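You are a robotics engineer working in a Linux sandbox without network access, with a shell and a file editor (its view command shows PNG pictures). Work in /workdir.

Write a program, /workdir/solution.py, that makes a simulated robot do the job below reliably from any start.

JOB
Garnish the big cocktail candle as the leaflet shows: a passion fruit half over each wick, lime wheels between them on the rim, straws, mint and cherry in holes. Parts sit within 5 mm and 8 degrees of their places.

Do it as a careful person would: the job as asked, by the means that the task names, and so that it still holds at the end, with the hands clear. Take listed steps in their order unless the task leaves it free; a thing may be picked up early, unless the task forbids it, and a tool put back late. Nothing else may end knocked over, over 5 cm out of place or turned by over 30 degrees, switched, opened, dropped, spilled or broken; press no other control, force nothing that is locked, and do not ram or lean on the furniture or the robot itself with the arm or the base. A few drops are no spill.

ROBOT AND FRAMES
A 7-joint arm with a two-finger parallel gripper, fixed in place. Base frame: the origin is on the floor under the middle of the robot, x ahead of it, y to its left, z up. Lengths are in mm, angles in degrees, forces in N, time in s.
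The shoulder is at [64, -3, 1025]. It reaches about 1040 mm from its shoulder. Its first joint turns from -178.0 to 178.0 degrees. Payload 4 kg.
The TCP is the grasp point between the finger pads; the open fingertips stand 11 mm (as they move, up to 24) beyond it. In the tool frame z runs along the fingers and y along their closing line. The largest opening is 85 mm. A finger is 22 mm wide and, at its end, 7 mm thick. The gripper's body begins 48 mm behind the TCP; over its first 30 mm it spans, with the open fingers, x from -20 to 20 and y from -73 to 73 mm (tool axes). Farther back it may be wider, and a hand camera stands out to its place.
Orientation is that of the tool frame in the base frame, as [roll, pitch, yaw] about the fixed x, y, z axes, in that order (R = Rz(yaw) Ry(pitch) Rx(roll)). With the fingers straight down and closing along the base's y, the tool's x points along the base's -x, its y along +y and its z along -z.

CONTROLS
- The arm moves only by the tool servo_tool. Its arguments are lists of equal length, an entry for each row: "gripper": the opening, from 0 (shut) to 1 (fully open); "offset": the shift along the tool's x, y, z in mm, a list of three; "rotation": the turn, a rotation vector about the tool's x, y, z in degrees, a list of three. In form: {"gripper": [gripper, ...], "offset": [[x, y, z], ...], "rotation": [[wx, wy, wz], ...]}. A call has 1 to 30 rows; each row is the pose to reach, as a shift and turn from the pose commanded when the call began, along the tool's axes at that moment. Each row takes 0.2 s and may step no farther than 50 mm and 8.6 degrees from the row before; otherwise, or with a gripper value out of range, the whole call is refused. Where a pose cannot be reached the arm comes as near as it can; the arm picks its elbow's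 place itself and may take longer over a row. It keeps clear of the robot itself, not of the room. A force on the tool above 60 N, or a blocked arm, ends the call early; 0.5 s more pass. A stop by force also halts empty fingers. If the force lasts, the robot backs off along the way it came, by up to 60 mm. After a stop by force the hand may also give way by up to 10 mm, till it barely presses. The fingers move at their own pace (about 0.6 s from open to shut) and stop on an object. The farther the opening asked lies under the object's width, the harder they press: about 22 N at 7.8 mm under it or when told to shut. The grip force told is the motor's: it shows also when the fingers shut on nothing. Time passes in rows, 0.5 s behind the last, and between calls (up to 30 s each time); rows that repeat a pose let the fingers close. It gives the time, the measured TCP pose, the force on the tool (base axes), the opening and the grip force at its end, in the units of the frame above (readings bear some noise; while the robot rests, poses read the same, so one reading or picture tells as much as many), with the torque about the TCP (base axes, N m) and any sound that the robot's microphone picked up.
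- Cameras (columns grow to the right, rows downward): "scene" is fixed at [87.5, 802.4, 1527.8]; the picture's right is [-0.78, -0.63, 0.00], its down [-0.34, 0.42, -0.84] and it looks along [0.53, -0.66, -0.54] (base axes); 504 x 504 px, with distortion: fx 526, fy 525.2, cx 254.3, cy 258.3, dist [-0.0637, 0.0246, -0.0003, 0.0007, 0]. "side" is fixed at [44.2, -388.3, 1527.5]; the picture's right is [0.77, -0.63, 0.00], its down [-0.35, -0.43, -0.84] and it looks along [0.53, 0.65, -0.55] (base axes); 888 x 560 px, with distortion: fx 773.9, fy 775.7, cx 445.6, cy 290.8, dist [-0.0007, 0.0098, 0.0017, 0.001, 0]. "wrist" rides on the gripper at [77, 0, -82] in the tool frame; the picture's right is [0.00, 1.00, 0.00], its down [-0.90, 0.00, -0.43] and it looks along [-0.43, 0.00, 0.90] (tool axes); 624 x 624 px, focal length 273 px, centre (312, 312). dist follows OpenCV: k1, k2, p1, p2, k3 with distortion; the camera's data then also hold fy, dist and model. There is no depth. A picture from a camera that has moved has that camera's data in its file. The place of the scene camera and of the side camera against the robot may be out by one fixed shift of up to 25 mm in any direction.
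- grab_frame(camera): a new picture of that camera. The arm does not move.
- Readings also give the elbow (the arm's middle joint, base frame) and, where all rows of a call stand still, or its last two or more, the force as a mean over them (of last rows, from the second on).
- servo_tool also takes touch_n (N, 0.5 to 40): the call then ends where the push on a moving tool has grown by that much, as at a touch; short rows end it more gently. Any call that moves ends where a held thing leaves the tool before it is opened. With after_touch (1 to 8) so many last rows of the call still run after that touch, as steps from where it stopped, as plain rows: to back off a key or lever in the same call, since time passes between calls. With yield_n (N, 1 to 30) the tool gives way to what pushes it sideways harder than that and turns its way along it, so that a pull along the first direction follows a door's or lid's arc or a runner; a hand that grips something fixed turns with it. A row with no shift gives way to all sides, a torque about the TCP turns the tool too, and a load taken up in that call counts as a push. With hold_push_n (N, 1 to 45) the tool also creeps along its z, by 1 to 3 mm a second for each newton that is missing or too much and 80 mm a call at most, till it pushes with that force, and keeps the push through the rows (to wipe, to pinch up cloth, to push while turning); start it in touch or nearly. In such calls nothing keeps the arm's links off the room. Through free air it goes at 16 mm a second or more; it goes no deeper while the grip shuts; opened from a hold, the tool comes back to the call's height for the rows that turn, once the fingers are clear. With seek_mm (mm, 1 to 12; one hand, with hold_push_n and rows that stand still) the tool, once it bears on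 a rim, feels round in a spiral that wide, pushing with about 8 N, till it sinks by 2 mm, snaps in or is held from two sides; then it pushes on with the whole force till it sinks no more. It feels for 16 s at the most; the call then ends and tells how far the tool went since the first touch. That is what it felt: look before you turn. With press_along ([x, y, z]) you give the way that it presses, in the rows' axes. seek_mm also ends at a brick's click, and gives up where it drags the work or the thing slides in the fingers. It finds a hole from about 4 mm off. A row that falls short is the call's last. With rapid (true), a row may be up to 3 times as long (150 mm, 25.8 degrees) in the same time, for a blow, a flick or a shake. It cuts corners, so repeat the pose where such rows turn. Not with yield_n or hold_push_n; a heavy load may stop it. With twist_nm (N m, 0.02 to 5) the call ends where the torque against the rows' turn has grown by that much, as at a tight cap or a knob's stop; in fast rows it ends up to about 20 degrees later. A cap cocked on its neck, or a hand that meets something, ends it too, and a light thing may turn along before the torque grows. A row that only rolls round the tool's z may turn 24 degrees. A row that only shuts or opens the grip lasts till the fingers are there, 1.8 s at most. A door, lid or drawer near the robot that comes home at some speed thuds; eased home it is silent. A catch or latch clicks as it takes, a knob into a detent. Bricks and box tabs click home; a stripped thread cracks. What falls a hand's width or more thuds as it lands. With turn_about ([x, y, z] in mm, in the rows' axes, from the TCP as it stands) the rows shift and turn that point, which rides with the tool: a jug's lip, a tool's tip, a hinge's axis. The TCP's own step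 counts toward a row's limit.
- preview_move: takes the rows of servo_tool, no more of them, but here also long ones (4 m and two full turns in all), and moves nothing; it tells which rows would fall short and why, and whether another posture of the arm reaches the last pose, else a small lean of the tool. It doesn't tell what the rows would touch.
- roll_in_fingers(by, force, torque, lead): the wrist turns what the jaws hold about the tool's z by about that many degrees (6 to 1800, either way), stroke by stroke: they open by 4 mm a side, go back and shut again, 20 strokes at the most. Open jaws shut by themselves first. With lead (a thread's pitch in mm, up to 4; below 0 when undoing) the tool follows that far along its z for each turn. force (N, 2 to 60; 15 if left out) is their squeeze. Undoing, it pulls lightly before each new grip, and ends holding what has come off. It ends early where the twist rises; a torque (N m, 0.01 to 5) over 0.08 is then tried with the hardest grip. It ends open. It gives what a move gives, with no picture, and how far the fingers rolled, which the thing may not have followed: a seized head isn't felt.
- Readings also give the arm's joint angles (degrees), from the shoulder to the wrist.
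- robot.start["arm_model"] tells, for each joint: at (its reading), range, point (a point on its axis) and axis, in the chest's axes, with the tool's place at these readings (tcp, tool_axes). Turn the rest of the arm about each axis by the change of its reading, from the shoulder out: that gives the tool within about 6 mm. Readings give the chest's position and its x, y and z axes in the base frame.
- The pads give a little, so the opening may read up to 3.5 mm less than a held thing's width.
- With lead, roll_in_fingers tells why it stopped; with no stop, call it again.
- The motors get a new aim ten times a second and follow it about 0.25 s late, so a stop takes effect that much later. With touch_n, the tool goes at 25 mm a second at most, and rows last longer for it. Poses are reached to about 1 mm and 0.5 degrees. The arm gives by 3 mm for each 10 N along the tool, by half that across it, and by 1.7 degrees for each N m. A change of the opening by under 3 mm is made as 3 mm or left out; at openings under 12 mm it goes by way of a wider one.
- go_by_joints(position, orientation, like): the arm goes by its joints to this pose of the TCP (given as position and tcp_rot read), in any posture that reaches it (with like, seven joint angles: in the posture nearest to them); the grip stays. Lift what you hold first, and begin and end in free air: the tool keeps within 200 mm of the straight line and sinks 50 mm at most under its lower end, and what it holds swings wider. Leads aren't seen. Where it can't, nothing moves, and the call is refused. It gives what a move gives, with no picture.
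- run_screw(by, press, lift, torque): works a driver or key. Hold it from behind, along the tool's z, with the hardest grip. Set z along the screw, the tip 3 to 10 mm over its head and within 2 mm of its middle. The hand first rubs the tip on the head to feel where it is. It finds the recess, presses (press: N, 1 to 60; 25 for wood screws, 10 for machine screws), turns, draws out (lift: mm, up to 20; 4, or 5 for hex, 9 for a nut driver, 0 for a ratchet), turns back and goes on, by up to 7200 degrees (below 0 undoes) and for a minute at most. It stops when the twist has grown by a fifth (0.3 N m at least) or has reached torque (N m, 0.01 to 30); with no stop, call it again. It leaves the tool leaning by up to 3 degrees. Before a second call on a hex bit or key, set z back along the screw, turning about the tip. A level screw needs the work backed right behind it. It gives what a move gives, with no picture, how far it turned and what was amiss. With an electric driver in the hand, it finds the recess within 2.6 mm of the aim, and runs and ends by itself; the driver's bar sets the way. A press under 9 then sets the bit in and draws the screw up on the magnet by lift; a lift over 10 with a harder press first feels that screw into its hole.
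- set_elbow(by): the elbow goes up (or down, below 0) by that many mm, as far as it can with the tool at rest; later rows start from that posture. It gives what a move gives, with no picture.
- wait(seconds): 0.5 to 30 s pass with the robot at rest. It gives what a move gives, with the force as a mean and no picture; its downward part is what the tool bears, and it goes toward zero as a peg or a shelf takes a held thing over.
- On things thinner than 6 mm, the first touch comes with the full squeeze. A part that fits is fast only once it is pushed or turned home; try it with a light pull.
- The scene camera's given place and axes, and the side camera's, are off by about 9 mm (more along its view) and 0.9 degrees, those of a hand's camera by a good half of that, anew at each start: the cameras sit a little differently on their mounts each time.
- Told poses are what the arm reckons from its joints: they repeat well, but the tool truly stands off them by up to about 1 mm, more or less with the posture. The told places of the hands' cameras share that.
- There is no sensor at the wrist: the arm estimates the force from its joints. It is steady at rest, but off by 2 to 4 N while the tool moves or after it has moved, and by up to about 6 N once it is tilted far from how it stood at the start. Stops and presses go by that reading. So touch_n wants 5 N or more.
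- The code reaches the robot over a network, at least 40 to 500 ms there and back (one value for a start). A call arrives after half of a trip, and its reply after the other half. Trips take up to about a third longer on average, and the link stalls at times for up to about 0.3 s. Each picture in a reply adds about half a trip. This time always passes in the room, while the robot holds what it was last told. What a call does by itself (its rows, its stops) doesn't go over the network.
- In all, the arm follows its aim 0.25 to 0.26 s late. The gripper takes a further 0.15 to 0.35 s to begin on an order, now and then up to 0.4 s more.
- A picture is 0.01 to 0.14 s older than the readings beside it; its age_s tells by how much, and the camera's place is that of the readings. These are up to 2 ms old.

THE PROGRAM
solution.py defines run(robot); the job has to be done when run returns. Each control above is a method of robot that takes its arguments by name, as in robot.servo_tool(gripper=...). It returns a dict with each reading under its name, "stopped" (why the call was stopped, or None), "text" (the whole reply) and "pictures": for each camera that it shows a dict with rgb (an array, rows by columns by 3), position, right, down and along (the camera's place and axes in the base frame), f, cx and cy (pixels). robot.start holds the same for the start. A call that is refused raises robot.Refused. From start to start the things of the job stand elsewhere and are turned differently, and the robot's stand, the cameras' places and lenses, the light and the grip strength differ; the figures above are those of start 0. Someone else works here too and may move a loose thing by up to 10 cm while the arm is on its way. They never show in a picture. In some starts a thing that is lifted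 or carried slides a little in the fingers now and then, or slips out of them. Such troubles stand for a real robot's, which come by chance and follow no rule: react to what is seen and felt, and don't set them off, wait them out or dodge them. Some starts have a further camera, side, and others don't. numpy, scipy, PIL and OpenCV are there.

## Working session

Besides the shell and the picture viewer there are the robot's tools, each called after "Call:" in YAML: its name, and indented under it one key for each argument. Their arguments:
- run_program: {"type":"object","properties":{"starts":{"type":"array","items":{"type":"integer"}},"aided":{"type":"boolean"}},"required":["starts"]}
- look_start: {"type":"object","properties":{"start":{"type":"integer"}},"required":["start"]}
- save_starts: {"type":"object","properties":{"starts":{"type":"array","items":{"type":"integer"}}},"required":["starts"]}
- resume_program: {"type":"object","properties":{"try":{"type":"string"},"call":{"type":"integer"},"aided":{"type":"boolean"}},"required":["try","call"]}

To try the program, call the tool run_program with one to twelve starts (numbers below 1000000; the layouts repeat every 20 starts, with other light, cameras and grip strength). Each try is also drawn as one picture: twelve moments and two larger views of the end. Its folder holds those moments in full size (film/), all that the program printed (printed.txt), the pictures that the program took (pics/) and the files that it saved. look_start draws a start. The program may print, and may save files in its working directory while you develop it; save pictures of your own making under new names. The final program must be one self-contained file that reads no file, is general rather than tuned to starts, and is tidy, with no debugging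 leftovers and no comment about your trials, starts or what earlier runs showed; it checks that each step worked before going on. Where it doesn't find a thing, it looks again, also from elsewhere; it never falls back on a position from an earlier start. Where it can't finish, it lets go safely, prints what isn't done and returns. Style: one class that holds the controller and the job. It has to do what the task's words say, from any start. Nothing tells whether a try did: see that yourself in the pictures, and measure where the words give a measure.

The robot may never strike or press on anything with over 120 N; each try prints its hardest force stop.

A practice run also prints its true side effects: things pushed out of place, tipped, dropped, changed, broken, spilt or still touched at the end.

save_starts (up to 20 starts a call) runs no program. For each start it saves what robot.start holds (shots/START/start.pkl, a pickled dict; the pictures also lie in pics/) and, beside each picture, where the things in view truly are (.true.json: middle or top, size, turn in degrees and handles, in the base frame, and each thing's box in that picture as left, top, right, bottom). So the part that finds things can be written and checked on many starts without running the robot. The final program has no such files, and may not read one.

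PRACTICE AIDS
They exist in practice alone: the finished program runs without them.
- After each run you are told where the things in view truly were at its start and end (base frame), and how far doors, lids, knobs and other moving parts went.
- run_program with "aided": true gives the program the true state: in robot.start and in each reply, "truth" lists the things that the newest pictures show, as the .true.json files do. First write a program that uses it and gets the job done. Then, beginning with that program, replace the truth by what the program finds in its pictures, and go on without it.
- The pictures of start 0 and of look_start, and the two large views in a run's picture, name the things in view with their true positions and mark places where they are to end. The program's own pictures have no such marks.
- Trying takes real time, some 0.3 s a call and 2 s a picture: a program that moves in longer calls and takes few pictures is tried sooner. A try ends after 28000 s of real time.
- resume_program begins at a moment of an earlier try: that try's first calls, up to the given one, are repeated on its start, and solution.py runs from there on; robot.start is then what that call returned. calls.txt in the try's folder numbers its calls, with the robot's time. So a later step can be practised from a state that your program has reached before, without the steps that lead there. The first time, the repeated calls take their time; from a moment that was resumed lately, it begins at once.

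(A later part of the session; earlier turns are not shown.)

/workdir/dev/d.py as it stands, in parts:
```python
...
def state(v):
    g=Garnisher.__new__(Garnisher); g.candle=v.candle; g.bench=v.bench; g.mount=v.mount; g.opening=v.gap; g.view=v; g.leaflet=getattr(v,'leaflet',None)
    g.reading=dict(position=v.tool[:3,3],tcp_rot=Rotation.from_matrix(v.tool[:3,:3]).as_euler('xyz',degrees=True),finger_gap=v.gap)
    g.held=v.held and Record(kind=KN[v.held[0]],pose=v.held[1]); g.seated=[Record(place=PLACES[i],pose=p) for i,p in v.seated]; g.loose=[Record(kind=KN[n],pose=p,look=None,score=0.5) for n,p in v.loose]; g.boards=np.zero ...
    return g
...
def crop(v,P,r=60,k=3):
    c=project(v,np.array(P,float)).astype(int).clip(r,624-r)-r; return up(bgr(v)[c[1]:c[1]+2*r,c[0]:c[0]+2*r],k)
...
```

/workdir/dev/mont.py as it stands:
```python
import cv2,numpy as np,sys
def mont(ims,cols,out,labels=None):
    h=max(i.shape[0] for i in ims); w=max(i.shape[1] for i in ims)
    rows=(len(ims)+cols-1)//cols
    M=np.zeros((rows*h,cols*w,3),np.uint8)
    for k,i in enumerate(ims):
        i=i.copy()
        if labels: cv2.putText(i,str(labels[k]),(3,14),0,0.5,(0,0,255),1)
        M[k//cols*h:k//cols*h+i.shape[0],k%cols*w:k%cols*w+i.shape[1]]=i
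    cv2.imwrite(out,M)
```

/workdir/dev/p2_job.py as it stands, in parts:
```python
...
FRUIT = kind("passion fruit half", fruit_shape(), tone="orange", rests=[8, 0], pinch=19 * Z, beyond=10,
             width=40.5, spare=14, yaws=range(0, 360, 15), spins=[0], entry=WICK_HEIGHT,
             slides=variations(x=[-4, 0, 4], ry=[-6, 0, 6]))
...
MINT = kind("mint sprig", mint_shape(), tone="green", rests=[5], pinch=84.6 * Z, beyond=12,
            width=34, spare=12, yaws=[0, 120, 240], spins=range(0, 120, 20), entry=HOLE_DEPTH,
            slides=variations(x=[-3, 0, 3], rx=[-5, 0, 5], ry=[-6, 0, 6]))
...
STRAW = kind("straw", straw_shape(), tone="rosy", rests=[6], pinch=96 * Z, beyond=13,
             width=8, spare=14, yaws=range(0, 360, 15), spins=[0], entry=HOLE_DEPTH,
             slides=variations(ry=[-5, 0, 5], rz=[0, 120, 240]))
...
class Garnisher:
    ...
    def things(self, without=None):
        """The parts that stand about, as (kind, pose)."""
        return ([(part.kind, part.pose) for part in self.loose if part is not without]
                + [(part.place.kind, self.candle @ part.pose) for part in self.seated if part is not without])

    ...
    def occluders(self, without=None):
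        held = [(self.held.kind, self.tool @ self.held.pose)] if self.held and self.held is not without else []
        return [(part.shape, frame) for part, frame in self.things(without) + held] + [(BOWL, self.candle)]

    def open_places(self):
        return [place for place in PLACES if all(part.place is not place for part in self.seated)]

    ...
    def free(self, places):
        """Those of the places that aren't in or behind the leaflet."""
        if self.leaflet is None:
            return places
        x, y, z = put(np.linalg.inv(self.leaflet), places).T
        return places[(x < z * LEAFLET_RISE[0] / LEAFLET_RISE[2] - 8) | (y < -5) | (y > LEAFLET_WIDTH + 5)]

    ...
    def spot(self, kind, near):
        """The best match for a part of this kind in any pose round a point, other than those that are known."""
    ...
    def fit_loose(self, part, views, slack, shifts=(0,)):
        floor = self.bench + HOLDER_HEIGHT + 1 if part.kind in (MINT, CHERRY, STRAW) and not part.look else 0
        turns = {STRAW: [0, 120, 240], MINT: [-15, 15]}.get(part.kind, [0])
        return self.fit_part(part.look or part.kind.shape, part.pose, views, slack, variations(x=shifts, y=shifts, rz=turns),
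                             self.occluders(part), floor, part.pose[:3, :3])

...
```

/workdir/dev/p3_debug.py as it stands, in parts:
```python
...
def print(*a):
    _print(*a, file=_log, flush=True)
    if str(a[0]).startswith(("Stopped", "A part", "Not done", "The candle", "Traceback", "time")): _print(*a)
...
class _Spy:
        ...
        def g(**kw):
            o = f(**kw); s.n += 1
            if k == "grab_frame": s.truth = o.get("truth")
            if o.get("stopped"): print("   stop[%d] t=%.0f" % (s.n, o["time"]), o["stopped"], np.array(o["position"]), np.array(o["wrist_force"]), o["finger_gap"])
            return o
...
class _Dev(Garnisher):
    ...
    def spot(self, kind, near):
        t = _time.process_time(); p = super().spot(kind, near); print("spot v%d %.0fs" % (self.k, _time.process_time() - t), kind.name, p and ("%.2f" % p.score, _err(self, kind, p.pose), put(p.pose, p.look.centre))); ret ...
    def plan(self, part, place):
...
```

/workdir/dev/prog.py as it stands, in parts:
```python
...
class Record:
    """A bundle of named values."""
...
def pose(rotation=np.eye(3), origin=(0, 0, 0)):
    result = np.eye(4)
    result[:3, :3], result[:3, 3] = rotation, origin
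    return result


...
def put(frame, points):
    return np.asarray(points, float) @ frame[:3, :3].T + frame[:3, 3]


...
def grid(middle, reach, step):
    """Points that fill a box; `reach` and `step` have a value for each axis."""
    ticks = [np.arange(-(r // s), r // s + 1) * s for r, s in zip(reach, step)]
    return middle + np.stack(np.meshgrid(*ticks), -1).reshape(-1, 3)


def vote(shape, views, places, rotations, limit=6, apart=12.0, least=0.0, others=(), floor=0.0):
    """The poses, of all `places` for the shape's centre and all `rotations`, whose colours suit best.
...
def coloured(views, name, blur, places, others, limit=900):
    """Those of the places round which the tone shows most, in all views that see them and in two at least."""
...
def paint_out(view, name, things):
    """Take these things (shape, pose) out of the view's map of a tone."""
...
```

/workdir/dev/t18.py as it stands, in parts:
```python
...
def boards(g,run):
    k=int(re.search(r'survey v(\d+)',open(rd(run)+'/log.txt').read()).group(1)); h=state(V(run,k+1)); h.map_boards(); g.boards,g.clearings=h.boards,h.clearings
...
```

```bash
cd /workdir/dev && for s in 41 45; do echo == $s; grep -nE "^(DROP|spot|plan|TROUBLE|  take False|survey|   SHORT|Trace)" ../runs/015_start$s/log.txt | sed 's/passion fruit half/fruit/; s/array//g; s/  */ /g' | cut -c1-125; done
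```

```text
== 41
2:survey v12 2.2s pa 0.83 [704 298] | pa 0.82 [634 276] | pa 0.82 [556 288] | li 0.80 [697 189] | li 0.72 [639 186] | li 0.63
14:DROP c80 [ 636.9 196.5 1064.5]
15:spot v26 1s fruit ('0.82', 'err [ 1. -1.5 1.8] tilt 174.9/180', ([678.1, 220.5, 921.3]))
18:plan 24s cost 71 ('rest', 40.5, 'yaw 255 lean 15', ([ 0.2, -0.8, -4.1]))
23:spot v36 1s fruit ('0.94', 'err [ 0.4 -1.6 1.4] tilt 179.4/180', ([633.4, 272.4, 920.9]))
24:plan 17s cost 30 ('rest', 40.5, 'yaw 316 lean 45', ([-5.8, -5.8, -3.1]))
25: SHORT c134 113.0 [ 676.4 328.2 1050.9] strain -3 twist 92 [40.7, 56.8, 6.2, 2.8, 6.8, 115.3, -10.9]
26: SHORT c135 113.2 [ 676.4 328.2 1050.9] strain -3 twist 92 [40.7, 56.8, 6.2, 2.9, 6.8, 115.3, -11.0]
32:spot v43 1s fruit ('0.83', 'err [ 0.1 -1. 1.8] tilt 1.2/0', ([631. , 277.1, 929.3]))
43: take False 0.07 55.4 [32.5, 40.0, 5.3, 62.0, -2.9, 79.0, 3.1] -1 79 1
44:survey v57 1.9s pa 0.84 [636 259] | li 0.81 [696 181] | li 0.78 [638 180] | li 0.72 [581 180] | mi 0.63 [ 586 -192] | ch 0
65:DROP c323 [ 656.4 -81. 1095.4]
66:spot v79 2s lime wheel ('0.64', 'err [ 0.5 -0. 1.3] tilt 78.1/79', ([634.5, -97. , 995.3]))
72:plan 2s cost 62 ('direct', 48, 'yaw 191 lean 36', ([-3.3, 18.2, 9. ]))
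76:spot v89 1s lime wheel ('0.62', 'err [ 0.4 -0.6 2.3] tilt 81.2/82', ([641.4, -91.6, 994.3]))
82:spot v96 1s lime wheel ('0.56', 'err [-0.2 -0.7 2.1] tilt 1.1/5', ([ 546.8, -49.7, 1007.1]))
83:plan 2s cost 55 ('direct', 48, 'yaw 197 lean 36', ([-2.9, 19.6, 8. ]))
87:spot v103 1s lime wheel ('0.67', 'err [ 0.8 -0.3 1.8] tilt 74.6/75', ([647.8, -82.3, 993.8]))
92:plan 2s cost 100 ('direct', 48, 'yaw 210 lean 48', ([-0. , 17.6, 12.7]))
95: take False 0.87 64.0 [-45.7, 34.8, -23.4, 81.0, -39.9, 61.0, 66.1] 53 69 74
96:spot v113 1s lime wheel ('0.64', 'err [ 0.5 -0.2 2.1] tilt 75.5/76', ([647.5, -82.2, 994.1]))
97:plan 2s cost 107 ('direct', 48, 'yaw 209 lean 48', ([ 0. , 18. , 12.5]))
100: take False 0.85 64.0 [-51.5, 36.6, -34.1, 81.2, -32.4, 57.3, 60.9] 53 68 74
101:spot v120 1s lime wheel ('0.53', 'err [ 1. -1.1 1.5] tilt 75.9/76', ([648. , -82.1, 993.5]))
102:plan 0s cost 132 ('direct', 7, 'yaw 187 lean 1', ([ 0., 0., 27.]))
112:plan 2s cost 63 ('rest', 48, 'yaw 211 lean 25', ([ 0. , 21.3, 3.1]))
115: take False 0.87 63.6 [-26.9, 49.9, -22.0, 37.1, -8.3, 99.4, 38.9] 24 101 45
117:spot v135 2s lime wheel ('0.47', 'err [ 0.9 -0.9 2. ] tilt 87.8/90', ([634.9, -62.9, 983. ]))
118:plan 4s cost 120 None
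119:TROUBLE 4 a lime wheel has fallen where the hand can't get at it
132: SHORT c588 3.3 [ 651.2 50. 1068.7] strain -38 twist -119 [3.7, 38.6, 7.0, 47.6, -11.3, 91.6, -117.3]
137:DROP c609 [ 584. -151.6 1140.6]
138:spot v155 3s mint sprig None
145:survey v162 1.8s ch 0.63 [ 572 -275] | st 0.69 [ 652 -285] | st 0.64 [ 666 -206] leaflet [764.4 -2.1] [([763.5, 5. ])]
146:spot v166 3s mint sprig ('0.23', 'err [-25.9 92. 33.8] tilt 8.2/83', ([628.2, -55.2, 970. ]))
147:plan 0s cost 131 ('direct', 34, 'yaw 166 lean 8', ([-10. , 0. , 96.6]))
149:spot v172 3s mint sprig None
150:survey v176 1.7s ch 0.62 [ 572 -275] | st 0.64 [ 651 -284] | st 0.63 [ 666 -207] leaflet [764.4 -2.1] [([763.5, 5. ])]
151:spot v180 3s mint sprig ('0.23', 'err [-25.9 91.4 34.3] tilt 8.8/83', ([628.1, -55.5, 970.4]))
152:plan 0s cost 132 ('direct', 34, 'yaw 167 lean 9', ([-10. , 0. , 96.6]))
154:spot v186 3s mint sprig None
155:survey v190 1.7s ch 0.70 [ 573 -275] | st 0.71 [ 652 -285] | st 0.69 [ 667 -207] leaflet [764.4 -2.1] [([763.5, 5. ])]
156:spot v194 3s mint sprig None
157:spot v198 3s mint sprig None
158:spot v202 1s mint sprig None
159: SHORT c717 3.3 [ 673. -237.2 1123. ] strain -7 twist 23 [-30.1, 42.3, -21.0, 34.4, 10.7, 90.3, 17.3]
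160:spot v206 3s mint sprig None
161:survey v210 1.8s ch 0.75 [ 571 -277] | st 0.62 [ 666 -207] | st 0.42 [ 652 -280] leaflet [764.4 -2.1] [([763.5, 5. ])]
162:survey v214 1.7s ch 0.62 [ 571 -274] | st 0.63 [ 652 -284] | st 0.62 [ 667 -207] leaflet [764.4 -2.1] [([763.5, 5. ])]
163:survey v218 1.5s ch 0.60 [ 572 -275] | st 0.70 [ 652 -286] | st 0.69 [ 666 -208] leaflet [764.4 -2.1] [([763.5, 5. ])]
164:survey v222 1.6s ch 0.60 [ 571 -275] | st 0.61 [ 652 -285] | st 0.60 [ 666 -206] leaflet [764.4 -2.1] [([763.5, 5. ])]
165:TROUBLE 6 no mint sprig could be found
169:DROP c778 [ 568.9 -273.1 1125.8]
170:spot v229 2s cherry pick ('0.63', 'err [ 1.3 0.6 -3.6] tilt 75.1/83', ([ 562.6, -210.3, 941. ]))
171:spot v233 2s cherry pick ('0.58', 'err [ 1.8 -0. 0.7] tilt 79.9/83', ([ 562.3, -210.5, 942.9]))
177:plan 9s cost 2 ('rest', 20.4, 'yaw 281 lean 0', ([-12.8, 0. , 71.8]))
179: SHORT c819 3.0 [ 561.1 -208.4 950.9] strain -44 twist 119 [-42.0, 41.0, -40.0, 73.6, 28.8, 74.3, 99.7]
182: SHORT c830 3.1 [621.3 296.8 966.9] strain -29 twist 90 [17.0, 54.8, -40.3, 43.1, 35.0, 90.7, 76.4]
183:spot v243 2s cherry pick ('0.62', 'err [ 1.3 -1.5 1.7] tilt 86.7/83', ([621.9, 293.6, 918.4]))
184:plan 9s cost 38 ('direct', 20.4, 'yaw 122 lean 60', ([-11.4, 0. , 86.7]))
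233:TROUBLE 8 the straw did not go into its place
238:DROP c1056 [ 644.5 -108.2 1154.3]
239:spot v286 2s straw ('0.49', 'err [ 1.4 -1.8 1.4] tilt 89.5/90', ([700.4, -58.8, 905.4]))
240:spot v290 1s straw ('0.30', 'err [6.2 2.7 1. ] tilt 90.1/90', ([705.2, -54.3, 905. ]))
248:plan 8s cost 120 None
249:TROUBLE 9 a straw has fallen where the hand can't get at it
== 45
4:survey v20 2.2s pa 0.91 [632 329] | pa 0.88 [698 329] | pa 0.82 [562 341] | li 0.91 [633 239] | li 0.88 [691 239] | li 0.83
15:DROP c96 [ 676.4 193.8 1065.2]
16:spot v34 2s fruit ('0.99', 'err [-0.2 -0. 0. ] tilt 178.1/180', ([674.7, 122. , 911.5]))
17:spot v38 2s fruit ('0.99', 'err [ 0.2 0.2 -0.6] tilt 177.3/180', ([675.2, 122.2, 910.9]))
19:plan 18s cost 50 ('rest', 40.5, 'yaw 345 lean 45', ([-8. , -2.2, -3.6]))
24:spot v48 1s fruit ('0.85', 'err [0.5 0.4 0. ] tilt 1.0/0', ([626.4, 335.4, 927.5]))
60:DROP c337 [ 635.4 73.8 1094.1]
61:spot v86 1s lime wheel ('0.64', 'err [1. 0.1 0.5] tilt 93.0/90', ([680. , 36.1, 903.5]))
62:spot v90 1s lime wheel ('0.61', 'err [ 0.9 0.4 -0.8] tilt 85.8/90', ([679.9, 36.4, 902.2]))
68:plan 2s cost 35 ('direct', 48, 'yaw 76 lean 46', ([ 2.6, 21. , 7.2]))
104:TROUBLE 5 the lime wheel did not go into its place
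113:DROP c542 [ 616.8 -27.4 1086.7]
114:spot v129 3s mint sprig None
120:survey v136 1.6s ch 0.70 [ 574 -220] | st 0.69 [ 654 -231] | st 0.55 [ 669 -153] leaflet [766.7 49.4] [([763.5, 55. ])]
121:spot v140 3s mint sprig None
122:spot v144 3s mint sprig ('0.51', 'err [-0.2 -0.1 3. ] tilt 101.5/102', ([ 580.9, -82.4, 1006.2]))
123:spot v148 3s mint sprig ('0.61', 'err [-0. 0.3 3.2] tilt 102.2/102', ([ 580.9, -81.9, 1006. ]))
124:plan 6s cost 15 ('rest', 3.2, 'yaw 243 lean 17', ([-12.6, 3.4, 10.6]))
128: SHORT c617 4.4 [653.7 290.9 928.6] strain -17 twist -84 [22.5, 56.0, -4.7, 37.7, -0.5, 86.4, -84.9]
129: SHORT c619 4.3 [654.4 290.7 967.1] strain -4 twist -84 [22.8, 56.0, -4.5, 32.3, -0.7, 92.0, -85.1]
130:spot v155 3s mint sprig ('0.69', 'err [ 3.2 0. -0.5] tilt 81.8/83', ([633.8, 355.3, 918.7]))
131:plan 1s cost 28 ('direct', 32, 'yaw 288 lean 37', ([ 0. , 20.4, 90.3]))
132: SHORT c629 103.3 [ 685.2 381. 1082.7] strain -5 twist 51 [48.7, 58.8, 64.8, 2.0, -42.9, 111.0, -3.8]
135: SHORT c651 8.5 [622.1 362.4 974.5] strain -48 twist 44 [60.2, 53.1, 27.9, 52.9, 16.6, 72.9, 54.0]
136: take False 0.87 44.4 [60.2, 53.1, 27.9, 52.9, 16.6, 72.9, 54.0] -39 79 43
138:spot v162 3s mint sprig ('0.71', 'err [ 3.1 -0. 0.3] tilt 81.9/83', ([643.2, 355.4, 919.5]))
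139:plan 1s cost 28 ('direct', 32, 'yaw 287 lean 37', ([ 0. , 20.4, 90.3]))
141: SHORT c675 3.4 [632. 362. 937.6] strain -50 twist 41 [61.4, 56.7, 34.0, 52.3, 10.9, 70.7, 55.0]
143: SHORT c680 5.4 [633.7 363.5 969.4] strain -42 twist 44 [60.9, 55.4, 33.6, 50.3, 11.4, 73.2, 56.3]
162:DROP c749 [ 570.4 -189.4 1144.2]
163:spot v182 3s cherry pick ('0.47', 'err [ 1.5 -0.2 -4.8] tilt 76.0/83', ([ 623.2, -229.9, 939.3]))
164:spot v186 3s cherry pick ('0.49', 'err [ 0.7 0.4 -1.4] tilt 82.2/83', ([ 623. , -229.6, 939.6]))
171:plan 6s cost 7 ('rest', 20.4, 'yaw 139 lean 15', ([-18.9, 0. , 67.1]))
176:spot v196 3s cherry pick ('0.51', 'err [ 1.9 0.3 -2.7] tilt 77.4/83', ([613.1, 295. , 917.7]))
183:plan 6s cost 19 ('rest', 20.4, 'yaw 161 lean 1', ([-18.6, 0. , 73.7]))
187:spot v206 3s cherry pick ('0.58', 'err [ 0.6 0.8 -1.6] tilt 83.7/83', ([611.7, 341.6, 916.6]))
188:plan 7s cost 38 ('direct', 20.4, 'yaw 332 lean 45', ([-13.8, 0. , 84.6]))
222:TROUBLE 7 the cherry pick did not go into its place
230:DROP c1040 [ 631.4 -67.9 1088.6]
231:spot v243 2s straw ('0.44', 'err [ 0.1 0.3 10.8] tilt 0.1/0', ([ 632.1, -69.7, 1015.8]))
249: SHORT c1115 4.2 [ 630.5 -67.7 1062. ] strain -44 twist 103 [-7.7, 37.6, -3.3, 49.4, 3.1, 92.2, 101.6]
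273:TROUBLE 8 the straw did not go into its place
```

```bash
cd /workdir/dev && f() { sed -n "$2p" ../runs/015_start$1/log.txt | sed -E 's/passion fruit half/fruit/; s/array//g; s/ +/ /g; s/stopped in row [0-9]+: the force on the tool changed by as much[^[]*/touch /' | cut -c1-150; echo; }; f 45 68,90; f 45 188,202; f 52 106,122; f 45 230,252; f 52 3,16
```

```text
plan 2s cost 35 ('direct', 48, 'yaw 76 lean 46', ([ 2.6, 21. , 7.2]))
examine v95 c368 t=560 lime wheel 0.85 err [-0.3 0.1 2.4] tilt 85.9/90 yaw 77 tilt 43
 shut 48.0 43.3 [ 0.4 -1.7 -0.1]
 take True 0.89 48.0 [24.4, 71.0, 16.3, 16.7, 24.7, 111.9, -115.3] -39 114 -117
 held v97 0.86 err [-1.1 0.2 0.1] tilt 1.9/156 moved [-1.9 -0.8 2.2] [-1.6 1.2 -1.9] z 113.8 yaw 328 lean 47 gap 48.0
 track v97 True [ 0.4 -0.7]
 held v98 0.90 err [-0.7 0.2 1.3] tilt 1.0/157 moved [-0.7 0. 0.7] [-0.1 1.1 -0.5] z 63.8 yaw 326 lean 49 gap 48.0
 held v99 0.89 err [-0.8 -0.2 1.3] tilt 0.6/157 moved [-0.2 -0. 0.3] [-0.4 0.8 -0.4] z 55.1 yaw 325 lean 50 gap 48.0
 stop[403] t=614 touch [ 634.8 48.1 1032.3] [-0.1 -1.6 0.9] 48.0
 held v100 0.89 err [-0.6 0.2 0.8] tilt 0.3/157 moved [-0.1 0. 0.1] [-0.3 0.5 -0.4] z 49.2 yaw 324 lean 51 gap 48.0
 held v101 0.79 err [-1.1 -0.3 0.8] tilt 0.7/157 moved [-0. 0. 0.] [0.2 0.2 0.1] z 116.6 yaw 324 lean 51 gap 48.0
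 held v102 0.86 err [-1.2 -0.1 0.7] tilt 0.3/157 moved [ 0. 0. -0.] [-0.2 -0.1 -0.2] z 64.7 yaw 324 lean 51 gap 48.0
 held v103 0.86 err [-1.2 -0.3 0.6] tilt 0.3/157 moved [-0. -0. 0.] [-0.4 0.2 -0.3] z 54.8 yaw 324 lean 51 gap 48.0
 stop[422] t=636 touch [ 634.3 47.9 1031.9] [ 1.3 -2. 1.6] 48.0
 held v104 0.86 err [-1.2 0.2 1.1] tilt 0.8/157 moved [-0. 0. -0.] [-0.3 -0.1 -0.4] z 49.4 yaw 323 lean 52 gap 48.0
 held v105 0.86 err [-1. -0.3 1.2] tilt 0.1/157 moved [ 0. -0. 0.] [0.4 0.2 0.4] z 118.3 yaw 323 lean 52 gap 48.0
 held v106 0.87 err [-1.2 0.5 0.9] tilt 0.4/157 moved [ 0. -0. -0.] [-0.1 -0.2 0.2] z 65.4 yaw 323 lean 52 gap 48.0
 held v107 0.85 err [-1.5 -0.1 1.5] tilt 0.3/157 moved [ 0. 0. -0.] [-0.2 -0.2 -0.1] z 54.4 yaw 323 lean 52 gap 48.0
 stop[441] t=657 touch [ 635.4 49.4 1031.8] [-0.3 -4.2 0.5] 48.0
 held v108 0.88 err [-1. -0.1 1.6] tilt 0.7/157 moved [ 0. -0. -0.] [ 0. -0.1 0. ] z 49.0 yaw 323 lean 52 gap 48.0
 held v109 0.82 err [-1.4 0.5 0.8] tilt 0.2/157 moved [-0.1 0. 0.1] [0.4 0.4 0.2] z 116.6 yaw 323 lean 51 gap 48.0
 held v110 0.86 err [-1.2 -0.7 1. ] tilt 0.4/157 moved [-0. -0. 0.1] [0.1 0.1 0.2] z 64.7 yaw 324 lean 51 gap 48.0
 held v111 0.88 err [-1.7 0.3 0.9] tilt 0.5/157 moved [ 0. 0. -0.] [-0.4 -0.1 -0.4] z 54.8 yaw 324 lean 51 gap 48.0

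plan 7s cost 38 ('direct', 20.4, 'yaw 332 lean 45', ([-13.8, 0. , 84.6]))
examine v208 c860 t=1321 cherry pick 0.82 err [-0.6 0.6 -0.3] tilt 82.4/83 yaw 331 tilt 44
 shut 20.4 44.0 [-0.8 -2.5 -0.8]
 take True 0.86 20.4 [64.6, 45.3, 24.5, 72.7, 30.2, 58.2, 87.8] -48 66 77
 held v210 0.81 err [-0.9 0.1 -1.5] tilt 0.1/3 moved [-0.8 -0.2 -0.2] [ 0.1 -0.2 0.2] z 107.8 yaw 188 lean 39 gap 20.4
 held v211 0.83 err [-0.9 -0.6 -1.1] tilt 0.4/3 moved [-0.2 -0. 0.1] [ 0.3 -0.4 0. ] z 15.6 yaw 188 lean 39 gap 20.4
 held v212 0.83 err [-1.1 -0.9 -1.4] tilt 0.5/3 moved [-0. 0. 0.1] [ 0.2 -0.4 0.2] z 5.7 yaw 188 lean 39 gap 20.4
 stop[894] t=1374 touch [ 559.6 -34.9 1063.1] [-0.3 -1.7 -0.7] 20.4
 held v213 0.75 err [-1.9 -1.1 -0.8] tilt 0.4/3 moved [-0.1 0.1 0.1] [-0.1 -0.3 0. ] z -0.3 yaw 188 lean 40 gap 20.4
 held v214 0.78 err [-1.5 -0.4 -1.5] tilt 0.5/3 moved [ 0.3 -0.1 -0.3] [ 0.3 -0.2 0.1] z 108.5 yaw 188 lean 40 gap 20.4
 held v215 0.82 err [-1.6 -1. -1.6] tilt 0.5/4 moved [-0. -0. -0.] [ 0.4 -0.3 0.1] z 15.4 yaw 188 lean 41 gap 20.4
 held v216 0.79 err [-1.5 -1.5 -1.6] tilt 0.2/5 moved [-0.1 0. 0.1] [ 0.2 -0.3 0. ] z 5.5 yaw 188 lean 41 gap 20.4
 stop[913] t=1398 touch [ 558.8 -34.7 1062.7] [ 0.2 -2.5 0.5] 20.4
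 held v217 0.77 err [-2. -1.2 -1. ] tilt 0.2/5 moved [-0.1 0. 0.1] [-0.2 -0.2 0.3] z -0.3 yaw 188 lean 41 gap 20.4
 held v218 0.76 err [-1.5 -0.8 -1.8] tilt 0.3/4 moved [ 0.4 0.1 -0.4] [-0.3 -0.1 -0.4] z 108.7 yaw 157 lean 41 gap 20.4

plan 1s cost 17 ('direct', 20.4, 'yaw 85 lean 30', ([-12.4, 0. , 87.1]))
examine v112 c465 t=754 cherry pick 0.85 err [-0.7 0.6 -1.5] tilt 83.1/83 yaw 82 tilt 32
 stop[476] t=774 touch [ 515. -340.6 925.3] [-0.2 -1. -1. ] 32.3
 shut 20.8 30.9 [ 0.5 -0.1 -1. ]
 take True 0.83 20.8 [-7.0, 35.1, 22.3, 85.5, 22.3, 54.3, -84.7] -37 60 -96
 held v114 0.76 err [-1. -0.2 -0.1] tilt 0.8/1 moved [ 0.3 -0.3 -1.2] [ 0.8 0.3 -0. ] z 89.8 yaw 321 lean 51 gap 20.8
 track v114 True [ 1.1 -1.1]
 held v115 0.71 err [ 0.9 0.1 -3. ] tilt 3.3/0 moved [ 0.7 0. -1.5] [0.2 3. 0.3] z 16.3 yaw 321 lean 51 gap 20.8
 held v116 0.70 err [ 1.6 -0.2 -4.7] tilt 1.7/4 moved [ 0.5 0.1 -0.8] [0.2 1.7 0.2] z 15.5 yaw 321 lean 54 gap 20.8
 held v117 0.71 err [ 2.2 -0.1 -5.6] tilt 0.5/6 moved [ 0.4 0. -0.7] [0. 0.6 0.1] z 16.2 yaw 321 lean 56 gap 20.8
 held v118 0.63 err [ 3.3 0.3 -7.4] tilt 1.2/6 moved [ 0.5 -0. -0.9] [0. 1.2 0.2] z 6.2 yaw 321 lean 57 gap 20.8
 stop[512] t=828 touch [ 604.7 -21.8 1063.1] [ 0.5 -2.2 -0.2] 20.8
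 held v119 0.62 err [ 5.2 0.6 -9.2] tilt 1.5/8 moved [ 0.7 0.1 -1.3] [-0. 2. 0.1] z 1.4 yaw 321 lean 59 gap 20.8
 held v120 0.74 err [ 1.3 -0.1 -3.7] tilt 10.5/9 moved [-0.6 -0. 1.1] [ 0.4 -10.4 -0.2] z 90.4 yaw 322 lean 60 gap 20.8
 held v121 0.61 err [ 3.2 0.3 -6.5] tilt 3.3/1 moved [ 0.7 0. -1.5] [-0. 3.2 0.1] z 16.8 yaw 322 lean 50 gap 20.8
 held v122 0.61 err [ 4.8 0.6 -9.4] tilt 2.9/3 moved [ 0.9 0.1 -1.6] [-0.1 3.3 0.1] z 16.8 yaw 322 lean 53 gap 20.8
 track v122 True [ 0.7 -0.5]

DROP c1040 [ 631.4 -67.9 1088.6]
spot v243 2s straw ('0.44', 'err [ 0.1 0.3 10.8] tilt 0.1/0', ([ 632.1, -69.7, 1015.8]))
 sits v246 True pa 0.82 0.8 0.8 err [-0.2 0.5 -0.8] tilt 0.0/0
 sits v246 True pa 0.75 1.6 2.9 err [ 0.9 -0.3 -0.8] tilt 0.0/0
 sits v246 True pa 0.84 0.9 0.9 err [ 0. 0.8 -0.8] tilt 0.0/0
 sits v246 True li 0.84 0.6 0.2 err [ 0.5 0.7 -0.3] tilt 0.0/0
 sits v246 True li 0.88 0.4 0.4 err [ 0.3 -0.4 -0.3] tilt 0.0/5
 sits v246 True mi 0.78 1.1 1.7 err [ 1.9 -3. 0.2] tilt 0.0/1
examine v248 c1062 t=1612 straw 0.77 err [0. 0.3 7.6] tilt 0.4/0 yaw 258 tilt 0
 shut 8.0 44.2 [ 0.7 -1.1 -2.5]
 take True 0.73 8.0 [-6.3, 38.3, 1.8, 42.3, -0.9, 98.6, 85.5] -0 99 85
 held v250 0.75 err [ 0.3 0.3 -7. ] tilt 5.8/6 moved [ 0.3 -0.1 0.8] [ -0.2 0.8 -101.2] z 82.5 yaw 283 lean 6 gap 8.0
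 held v251 0.82 err [ 0.7 0.6 -6.7] tilt 0.6/0 moved [-0.3 -0.1 0.2] [-0.3 0. 6.7] z 15.9 yaw 283 lean 1 gap 8.0
 held v252 0.86 err [ 0.6 -0.2 -6.6] tilt 0.4/0 moved [0.2 0.1 0.1] [ -0. -0. -11.4] z 5.9 yaw 283 lean 0 gap 8.0
 stop[1094] t=1655 touch [ 631.3 -69.3 1066.2] [ 1. -0.2 0.3] 8.0
 held v253 0.74 err [-0.6 0.6 -7.8] tilt 0.8/0 moved [-1.7 0.5 -1.3] [ 1.3 0.2 69.1] z -19.9 yaw 283 lean 0 gap 8.0
 held v254 0.78 err [-0.5 0.5 -8.2] tilt 3.9/4 moved [-0.2 -0.7 -0.7] [-0.5 -0.1 22. ] z 84.7 yaw 277 lean 4 gap 8.0
 held v255 0.81 err [-1.1 0.4 -7.4] tilt 0.6/1 moved [ 0.4 -0. 1. ] [ -0.5 -0.2 -29.4] z 14.7 yaw 276 lean 1 gap 8.0
 held v256 0.78 err [-1.4 0.4 -7.8] tilt 1.0/1 moved [-0.9 0.7 -0.4] [ 1. 0.3 25.5] z 7.1 yaw 276 lean 1 gap 8.0
 SHORT c1115 4.2 [ 630.5 -67.7 1062. ] strain -44 twist 103 [-7.7, 37.6, -3.3, 49.4, 3.1, 92.2, 101.6]
 stop[1116] t=1684 touch [ 630.5 -67.4 1066.2] [ 1.5 0.2 -0.5] 8.0
 held v257 0.77 err [-1.9 0.3 -8.7] tilt 0.5/1 moved [-1.4 0. -0.8] [ 1.7 0.1 49.8] z -19.0 yaw 276 lean 1 gap 8.0
 held v258 0.76 err [ -2.3 0. -10.2] tilt 3.9/4 moved [-0.3 -0.6 -1.3] [ 0.6 -0.5 40.6] z 84.7 yaw 275 lean 5 gap 8.0

examine v14 c30 t=51 fruit 0.79 err [-1.1 0.1 -2. ] tilt 0.8/0 yaw 180 tilt 1
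 shut 42.2 30.6 [-0.7 -1.5 1.2]
 take True 0.84 42.2 [27.1, 42.2, -2.0, 59.2, 1.8, 79.1, -28.3] -0 79 -28
 held v16 0.85 err [-0.2 -0.1 0.9] tilt 1.5/1 moved [ 1. 0.3 -0.7] [ 1.4 -0.3 -0.1] z 55.6 yaw 41 lean 0 gap 42.2
DROP c47 [ 604.5 8.5 1055.3]
spot v20 3s fruit None
examine v25 c70 t=122 fruit 0.80 err [-0.2 0.2 -0.1] tilt 1.3/0 yaw 286 tilt 1
 shut 42.2 31.3 [-1.2 -1.4 0.6]
 take True 0.81 42.2 [20.1, 54.1, -19.5, 37.2, 16.7, 90.8, 74.1] -1 90 80
 held v27 0.87 err [ 0. -0.2 0.8] tilt 0.8/1 moved [-0.4 0.1 0.7] [ 0.5 0.6 -0.9] z 56.7 yaw 46 lean 0 gap 42.2
 held v28 0.84 err [-0.1 -0.3 0.7] tilt 0.5/1 moved [-0.2 -0. 0.3] [-0.1 -0.2 -0.1] z 39.8 yaw 46 lean 1 gap 42.2
 stop[96] t=168 touch [ 604. 8. 1028.2] [ 0.4 -0.9 1.2] 42.2
 held v29 0.83 err [0.4 0.3 0.2] tilt 0.5/1 moved [ 0.6 0. -0.7] [-0.1 0.5 0.6] z 22.2 yaw 46 lean 0 gap 42.2
 held v30 0.87 err [ 0.2 -0.6 0.1] tilt 0.1/1 moved [-0.4 -0. 0.5] [ 0.1 -0.4 -0.5] z 55.4 yaw 46 lean 0 gap 42.2
```

```bash
cd /workdir/dev && cat d.py dr.py t18.py t19.py; for s in 011_start20 011_start26 014_start40; do grep -n -B3 -m1 -E "left the tool|Slipped|slipped" ../runs/$s/log.txt | cut -c1-200; done
```

```text
import sys,pickle,glob,time
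from prog import *
import prog
from mont import mont
np.set_printoptions(precision=2,suppress=True,linewidth=190)
def up(i,k): return cv2.resize(i,None,fx=k,fy=k,interpolation=cv2.INTER_CUBIC)
def rd(run): return glob.glob('/workdir/runs/%03d_*'%run[0] if 0 else '/workdir/runs/%s*'%run)[0]
def V(run,k):
    p=pickle.load(open(rd(run)+'/v%03d.pkl'%k,'rb')); v=Record(**p); v.rgb=np.float32(cv2.imdecode(p['png'],1)); v.maps={}; v.k=k; return v
def bgr(v): return np.ascontiguousarray(v.rgb[...,::-1].clip(0,255).astype(np.uint8))
KN={k.name:k for k in KINDS}
def state(v):
    g=Garnisher.__new__(Garnisher); g.candle=v.candle; g.bench=v.bench; g.mount=v.mount; g.opening=v.gap; g.view=v; g.leaflet=getattr(v,'leaflet',None)
    g.reading=dict(position=v.tool[:3,3],tcp_rot=Rotation.from_matrix(v.tool[:3,:3]).as_euler('xyz',degrees=True),finger_gap=v.gap)
    g.held=v.held and Record(kind=KN[v.held[0]],pose=v.held[1]); g.seated=[Record(place=PLACES[i],pose=p) for i,p in v.seated]; g.loose=[Record(kind=KN[n],pose=p,look=None,score=0.5) for n,p in v.loose]; g.boards=np.zeros((0,3)); g.clearings=[]
    return g
def show(view,shape,T,k=4,r=70,others=(),floor=0):
    mt=match_edges(shape,T,view,2,others,floor); u=project(view,put(T,mt.points)); e=misses(mt,T)
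    c=((u.min(0)+u.max(0))/2 if len(u) else project(view,T[:3,3])).astype(int).clip(r,624-r)-r
    im=up(bgr(view)[c[1]:c[1]+2*r,c[0]:c[0]+2*r],k)
    for q,w,x in zip(u,mt.weight,e): cv2.circle(im,tuple(np.round((q-c+0.5)*k-0.5).astype(int).tolist()),1,(255,255,0) if w>0.25 and abs(x)<1 else (0,0,255),-1)
    return im
def crop(v,P,r=60,k=3):
    c=project(v,np.array(P,float)).astype(int).clip(r,624-r)-r; return up(bgr(v)[c[1]:c[1]+2*r,c[0]:c[0]+2*r],k)
N={"passion fruit half": ("pass", 10.5), "lime wheel": ("lime", 0), "mint sprig": ("mint", 48.5), "cherry pick": ("cher", 40), "straw": ("stri", 55)}
def tr(v,n): return [t for t in v.truth or [] if t['name'].startswith(n)]
def err(v,kind,T):
    mid=put(T,N[kind.name][1]*Z); ts=tr(v,N[kind.name][0])
    return min((mid-t['centre'] for t in ts),key=np.linalg.norm) if ts else mid
from d import *
import re
def drops():
    out=[]
    for f in sorted(glob.glob('/workdir/runs/012_*/log.txt')):
        run=f.split('/')[-2]
        for l in open(f):
            m=re.match(r'DROP (\d) (.*) v (\d+) \[(.*?)\] (.*)',l)
            if m: out.append(Record(run=run,i=int(m.group(1)),kind=KN[m.group(2)],k=int(m.group(3)),at=np.array(m.group(4).split(),float),truth=eval(m.group(5))))
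    return out
D=drops()
PICK={0:0,1:2,2:2,4:0,5:0,6:0,7:0,11:0,12:0,13:0,15:1,18:0,19:0,20:0,27:1,31:0,32:0,33:0,34:1,36:2,37:0,38:0,39:1}
if __name__=='__main__':
    ims=[];lab=[]
    for j,t in PICK.items():
        d=D[j]; v=V(d.run,d.k+2); ims.append(cv2.resize(crop(v,d.truth[t][0],r=100,k=1),(260,260))); lab.append('%d %s %s'%(j,d.kind.name[:4],d.truth[t][1]))
    mont(ims,6,'a.png',lab)
from dr import *
import re
def boards(g,run):
    k=int(re.search(r'survey v(\d+)',open(rd(run)+'/log.txt').read()).group(1)); h=state(V(run,k+1)); h.map_boards(); g.boards,g.clearings=h.boards,h.clearings
if __name__=='__main__':
  for j in ([int(a) for a in sys.argv[1:]] or sorted(PICK)):
    d=D[j]; vs=[V(d.run,d.k+i) for i in range(4)]; g=state(vs[0]); g.held=None; boards(g,d.run); it=iter(vs); g.look_at=lambda *a,**k: next(it); t=time.time()
    f=g.spot(d.kind,d.at); t=time.time()-t
    if f is None: print(j,d.kind.name[:4],'none'); continue
    mid=put(f.pose,N[d.kind.name][1]*Z); T=min(d.truth,key=lambda t:np.linalg.norm(t[0]-mid)); tl=angle_between(f.pose[:3,2],Z)
    s='%d %s %.0fs %.2f %s tilt %.0f/%d %s'%(j,d.kind.name[:4],t,f.score,(mid-T[0]).round(),tl,T[1],'' if j not in PICK or T is d.truth[PICK[j]] else 'WRONG')
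    g.loose.append(f); t=time.time(); pl=PLACES[d.i]; G=g.plan(f,pl); t=time.time()-t
    if G.place:
        A=f.pose@G.pose; B=g.candle@G.seat@G.pose
        s+=' | %.0fs cost %.0f %s w %.0f lean %.0f -> %.0f'%(t,G.cost,'direct' if G.place is pl else 'rest(%.0f)'%G.place.cost,G.width,angle_between(A[:3,2],-Z),angle_between(B[:3,2],-Z))
    print(s,flush=True)
from t18 import *
def why(g,tool,gap,points,way):
    L=np.linalg.norm(way); path=[way*r/L for r in np.arange(0,L,13)]+[way+r*Z for r in (0,30,60)]; best=(99,)
    for s in path:
        loc=put(np.linalg.inv(shifted(tool,s)),points); B=gripper_boxes(gap)[:,None]; o=np.linalg.norm(np.maximum(B[...,0,:]-loc,loc-B[...,1,:]).clip(0),axis=2); i,k=np.unravel_index(o.argmin(),o.shape)
        if o.min()<best[0]: best=(round(o.min(),1),int(i),(points[k]-g.candle[:3,3]).round().tolist(),round(np.linalg.norm(s)))
    return '%s lvl %.0f str %.0f tw %.0f lean %.0f'%(best,level_of(tool,gripper_corners(gap)[48:])-g.bench-8,strain(tool),posture(tool).twist,angle_between(tool[:3,2],-Z))
for j in [int(a) for a in sys.argv[1:]]:
    d=D[j]; vs=[V(d.run,d.k+i) for i in range(4)]; g=state(vs[0]); g.held=None; boards(g,d.run); it=iter(vs); g.look_at=lambda *a,**k: next(it)
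    f=g.spot(d.kind,d.at); g.loose.append(f); pl=PLACES[d.i]; mid=put(f.pose,N[d.kind.name][1]*Z); T=min(d.truth,key=lambda t:np.linalg.norm(t[0]-mid))
    print(j,d.kind.name,'%.2f'%f.score,(mid-T[0]).round(),'tilt %.0f/%d'%(angle_between(f.pose[:3,2],Z),T[1]),(mid-g.candle[:3,3]).round(),f.pose[:3,2])
    G=g.best_grip(f,g.resting_place(pl)); A=f.pose@G.pose; B=g.candle@G.seat@G.pose
    print('  %.0f w%.0f'%(G.cost,G.width),'pick',why(g,A,G.width+d.kind.spare,g.obstacles(f.pose[:3,3],level_of(f.pose,d.kind.cloud),f),34*g.way_out(f,A)))
    print('   rest',why(g,B,G.width+12,g.obstacles(B[:3,3],g.bench+8),50*Z))
56-  sits v61 True li 0.95 1.2 0.5 err [-0.5 -0.7 -1.1] tilt 0.0/4
57-examine v63 c274 t=386 mint sprig 0.91 err [ 0.9  2.7 -2.8] tilt 2.9/3 yaw 149 tilt 3
58-  shut 34.0 22.6 [ 1.1  0.8 -0.3]
59:   stop[285] t=402 stopped in row 9: the held thing left the tool; the commanded pose is now the measured one [ 508.5  -33.5 1030.5] [ 1.6  0.6 -2.2] 0.0
78-examine v83 c377 t=488 straw 0.89 err [-0.6 -0.4 -3.7] tilt 0.3/0 yaw 239 tilt 0
79-  shut 8.0 25.7 [ 1.5 -1.4 -0.7]
80-  take True 0.87 8.0 [-38.6, 27.7, -13.2, 71.8, 5.9, 81.5, 84.9]
81:   stop[390] t=507 stopped in row 9: the held thing left the tool; the commanded pose is now the measured one [ 476.4 -144.4 1182. ] [ 0.6 -3.5 -0.7] 0.0
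19-examine v36 c118 t=168 passion fruit half 0.84 err [ 0.   0.3 -0.2] tilt 0.9/0 yaw 211 tilt 8
20-  shut 41.5 42.0 [-1.3 -0.3  0.6]
21-  take True 0.83 41.5 [29.3, 58.8, -45.4, 34.9, 41.6, 88.3, -23.0] -2 83 -10
22:   stop[131] t=189 stopped in row 4: the held thing left the tool; the commanded pose is now the measured one [ 592.1  435.1 1064. ] [-0.6 -0.4  0. ] 11.3
```

```bash
cd /workdir/dev && cat > t20.py <<'EOF'
from t18 import *
cases=[('015_start41',155,MINT,[656,-151,907]),('015_start45',129,MINT,[590,-50,1000]),('015_start48',108,STRAW,[510,-194,925])]
ims=[];lab=[]
for run,k,kind,P in cases:
    for i in range(k-3,k+1):
        v=V(run,i); ims.append(cv2.resize(crop(v,P,r=80,k=1),(300,300))); lab.append('%s %d'%(run[-2:],i))
    print([ (t['centre'],t['tilt'],t['yaw']) for t in tr(v,N[kind.name][0])])
mont(ims,4,'a.png',lab)
EOF
python t20.py
```

```text
[([656.0, -151.0, 907.0], 83, 93.0)]
[([595.0, -57.0, 1009.0], 102, 28.0)]
[([522.0, -250.0, 961.0], 3, -96.0), ([510.0, -194.0, 925.0], 113, 53.0)]
```

View /workdir/dev/a.png

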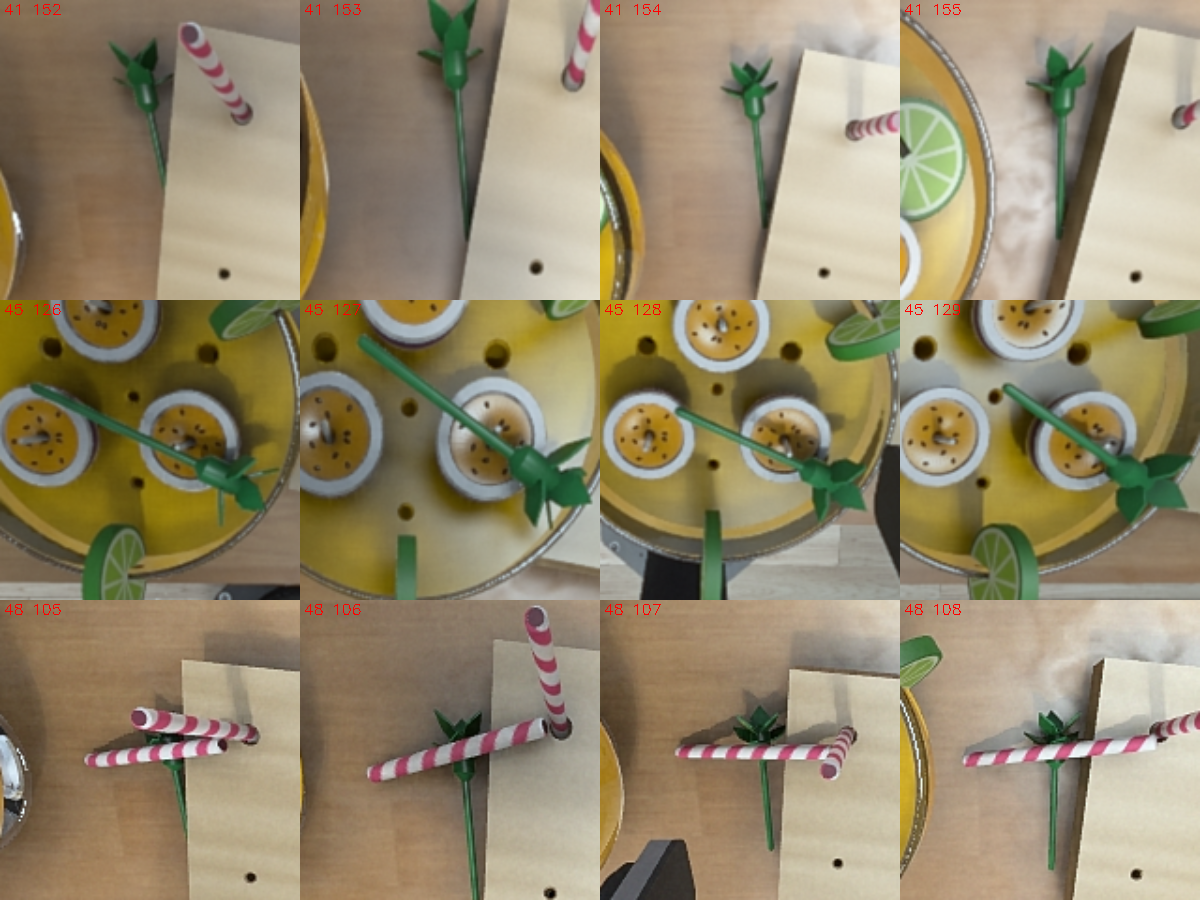

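```bash
cd /workdir/dev && cat > t21.py <<'EOF'
from t18 import *
cases=[('015_start41',155,MINT,[691,-149,912]),('015_start45',129,MINT,[580.9,-82,1006]),('015_start48',108,STRAW,[510,-194,925])]
for run,k,kind,P in cases:
    views=[V(run,i) for i in range(k-3,k+1)]; g=state(views[0]); g.held=None; boards(g,run); self=g
    near=np.array(re.findall(r'DROP c\d+ \[(.*?)\]',open(rd(run)+'/log.txt').read().split('spot v%d '%k)[0])[-1].split(),float)
    middle = np.append(near[:2], self.bench + 40)
    known = [(other.shape, frame) for other, frame in self.things() if kind is FRUIT or other is not FRUIT]
    room, others = self.free(grid(middle + 24 * Z, (180, 180, 60), (3, 3, 3))), self.occluders()
    look=kind.looks[0]; name=look.probes[0][1]
    for view in views: paint_out(view,name,known)
    places = coloured(views, name, look.core / 2, room, others)
    d=np.linalg.norm(places-P,axis=1); print(run,near,len(places),'near',np.sort(d)[:3],np.argmin(d), 'rank of near',np.flatnonzero(d<5)[:5])
    for one in vote(look, views, places, look.rotations, 5, 4, least=0.1, others=others, floor=self.bench - 2):
        part = Record(kind=kind, pose=one.pose, look=look); fitted = self.fit_loose(part, views, [4, 4, 4, 8, 8, 8])
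        print('  %.2f %.2f'%(one.score,fitted.score),put(one.pose,look.centre),one.pose[:3,2],err(views[-1],kind,fitted.pose))
EOF
python t21.py
```

```text
015_start41 [ 584.  -151.6 1140.6] 900 near [1.26 2.14 2.58] 495 rank of near [19 24 55 64 89]
  0.93 0.18 [632.   -43.6  959.34] [ 0.08 -0.63  0.78] [-24.97 127.17  32.81]
  0.93 0.11 [632.   -37.6  950.34] [ 0.2   0.64 -0.74] [-30.45  94.29  65.14]
  0.93 0.11 [635.   -40.6  956.34] [-0.18  0.67 -0.72] [-15.99  91.35  69.68]
  0.92 0.12 [635.   -37.6  953.34] [-0.18  0.67 -0.72] [-15.87  93.2   68.09]
  0.92 0.11 [635.   -34.6  947.34] [-0.18  0.67 -0.72] [-16.88  95.59  61.42]
015_start45 [ 616.8  -27.4 1086.7] 900 near [0.66 2.42 2.8 ] 63 rank of near [ 52  63  75  87 114]
  0.93 0.07 [643.8   86.6  915.74] [ 0.15  0.13 -0.98] [ 42.36 138.67 -64.84]
  0.92 0.05 [643.8   83.6  918.74] [ 0.15  0.13 -0.98] [ 45.29 136.12 -61.07]
  0.92 0.09 [634.8   89.6  915.74] [-0.1   0.32 -0.94] [ 40.52 139.1  -64.18]
  0.90 0.09 [640.8   83.6  921.74] [ 0.07  0.27 -0.96] [ 44.01 131.2  -58.09]
  0.89 0.09 [634.8   86.6  918.74] [-0.1   0.32 -0.94] [ 41.24 135.36 -62.12]
015_start48 [ 513.2 -269.4 1151.8] 588 near [2.83 3.18 3.41] 567 rank of near [150 174 181 255 469]
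  0.99 0.43 [459.2  -89.4  979.14] [ 0.05 -0.57  0.82] [-48.94 105.95  51.4 ]
  0.98 0.43 [462.2  -92.4  982.14] [ 0.05 -0.57  0.82] [-48.   102.7   56.11]
  0.96 0.46 [462.2  -89.4  976.14] [-0.14 -0.63  0.77] [-46.66 103.92  52.43]
  0.93 0.41 [474.2  -95.4  985.14] [ 0.13 -0.59  0.8 ] [-35.05  97.94  61.32]
  0.85 0.48 [465.2  -95.4  985.14] [ 0.13 -0.59  0.8 ] [-46.44  98.01  60.13]
```

```bash
cd /workdir/dev && cat > t22.py <<'EOF'
from t18 import *
import os
def cases():
    out=[]
    for f in sorted(glob.glob('/workdir/runs/01[4-9]_*/log.txt')+glob.glob('/workdir/runs/02*/log.txt')):
        run=f.split('/')[-2]; L=open(f).read().splitlines(); last=None
        for l in L:
            m=re.match(r'spot v(\d+) \d+s (.*?) \(.*array\(\[(.*?)\]',l)
            if m: last=(run,int(m.group(1)),m.group(2),np.array(m.group(3).split(','),float))
            m=re.match(r'plan \d+s cost (\d+)',l)
            if m and last and int(m.group(1))>=60: out.append(last+(int(m.group(1)),))
            if m: last=None
    return out
def load(c):
    run,k,name,near,_=c; kind=KN[name]; vs=[V(run,i) for i in range(k-3,k+1)]; g=state(vs[0]); g.held=None; boards(g,run); it=iter(vs); g.look_at=lambda *a,**k: next(it)
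    fn='/tmp/sp_%s_%d.pkl'%(run,k)
    if not os.path.exists(fn):
        f=g.spot(kind,near); pickle.dump((f.pose,[l is f.look for l in kind.looks].index(True)),open(fn,'wb'))
    T,i=pickle.load(open(fn,'rb')); f=Record(kind=kind,pose=T,look=kind.looks[i],score=2); g.loose.append(f)
    return g,f,[p for p in g.open_places() if p.kind is kind][0],vs
if __name__=='__main__':
    ims=[];lab=[]
    for j,c in enumerate(cases()):
        g,f,pl,vs=load(c); P=put(f.pose,N[f.kind.name][1]*Z); print(j,c[:3],c[4],(P-g.candle[:3,3]).round(),err(vs[-1],f.kind,f.pose).round())
        ims.append(cv2.resize(crop(vs[2],P,r=110,k=1),(300,300))); lab.append('%d'%j)
    mont(ims,4,'a.png',lab)
EOF
python t22.py
```

```text
0 ('015_start41', 26, 'passion fruit half') 71 [ 56. 267. -59.] [ 1. -1.  2.]
1 ('015_start41', 79, 'lime wheel') 62 [ 12. -51.  16.] [ 1. -0.  1.]
2 ('015_start41', 103, 'lime wheel') 100 [ 24. -40.  14.] [ 1. -0.  2.]
3 ('015_start41', 113, 'lime wheel') 107 [ 23. -42.  15.] [ 1. -0.  2.]
4 ('015_start41', 120, 'lime wheel') 132 [ 23. -42.  14.] [ 1. -1.  2.]
5 ('015_start41', 135, 'lime wheel') 120 [ 12. -23.   2.] [2. 0. 0.]
6 ('015_start41', 166, 'mint sprig') 131 [ 17. -43. -39.] [-26.  92.  34.]
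7 ('015_start41', 180, 'mint sprig') 132 [ 15. -43. -37.] [-28.  92.  35.]
8 ('015_start41', 290, 'straw') 120 [ 92. -39. -74.] [7. 3. 1.]
9 ('015_start48', 88, 'mint sprig') 120 [ -16. -146.  -70.] [-1. -3.  1.]
10 ('015_start48', 98, 'cherry pick') 120 [-39. -18.   5.] [ 1. -0. -2.]
11 ('015_start52', 93, 'mint sprig') 120 [-47. -99. -71.] [-1.  1. -5.]
12 ('015_start52', 149, 'straw') 120 [ 1. 49. 20.] [-0.  1.  0.]
```

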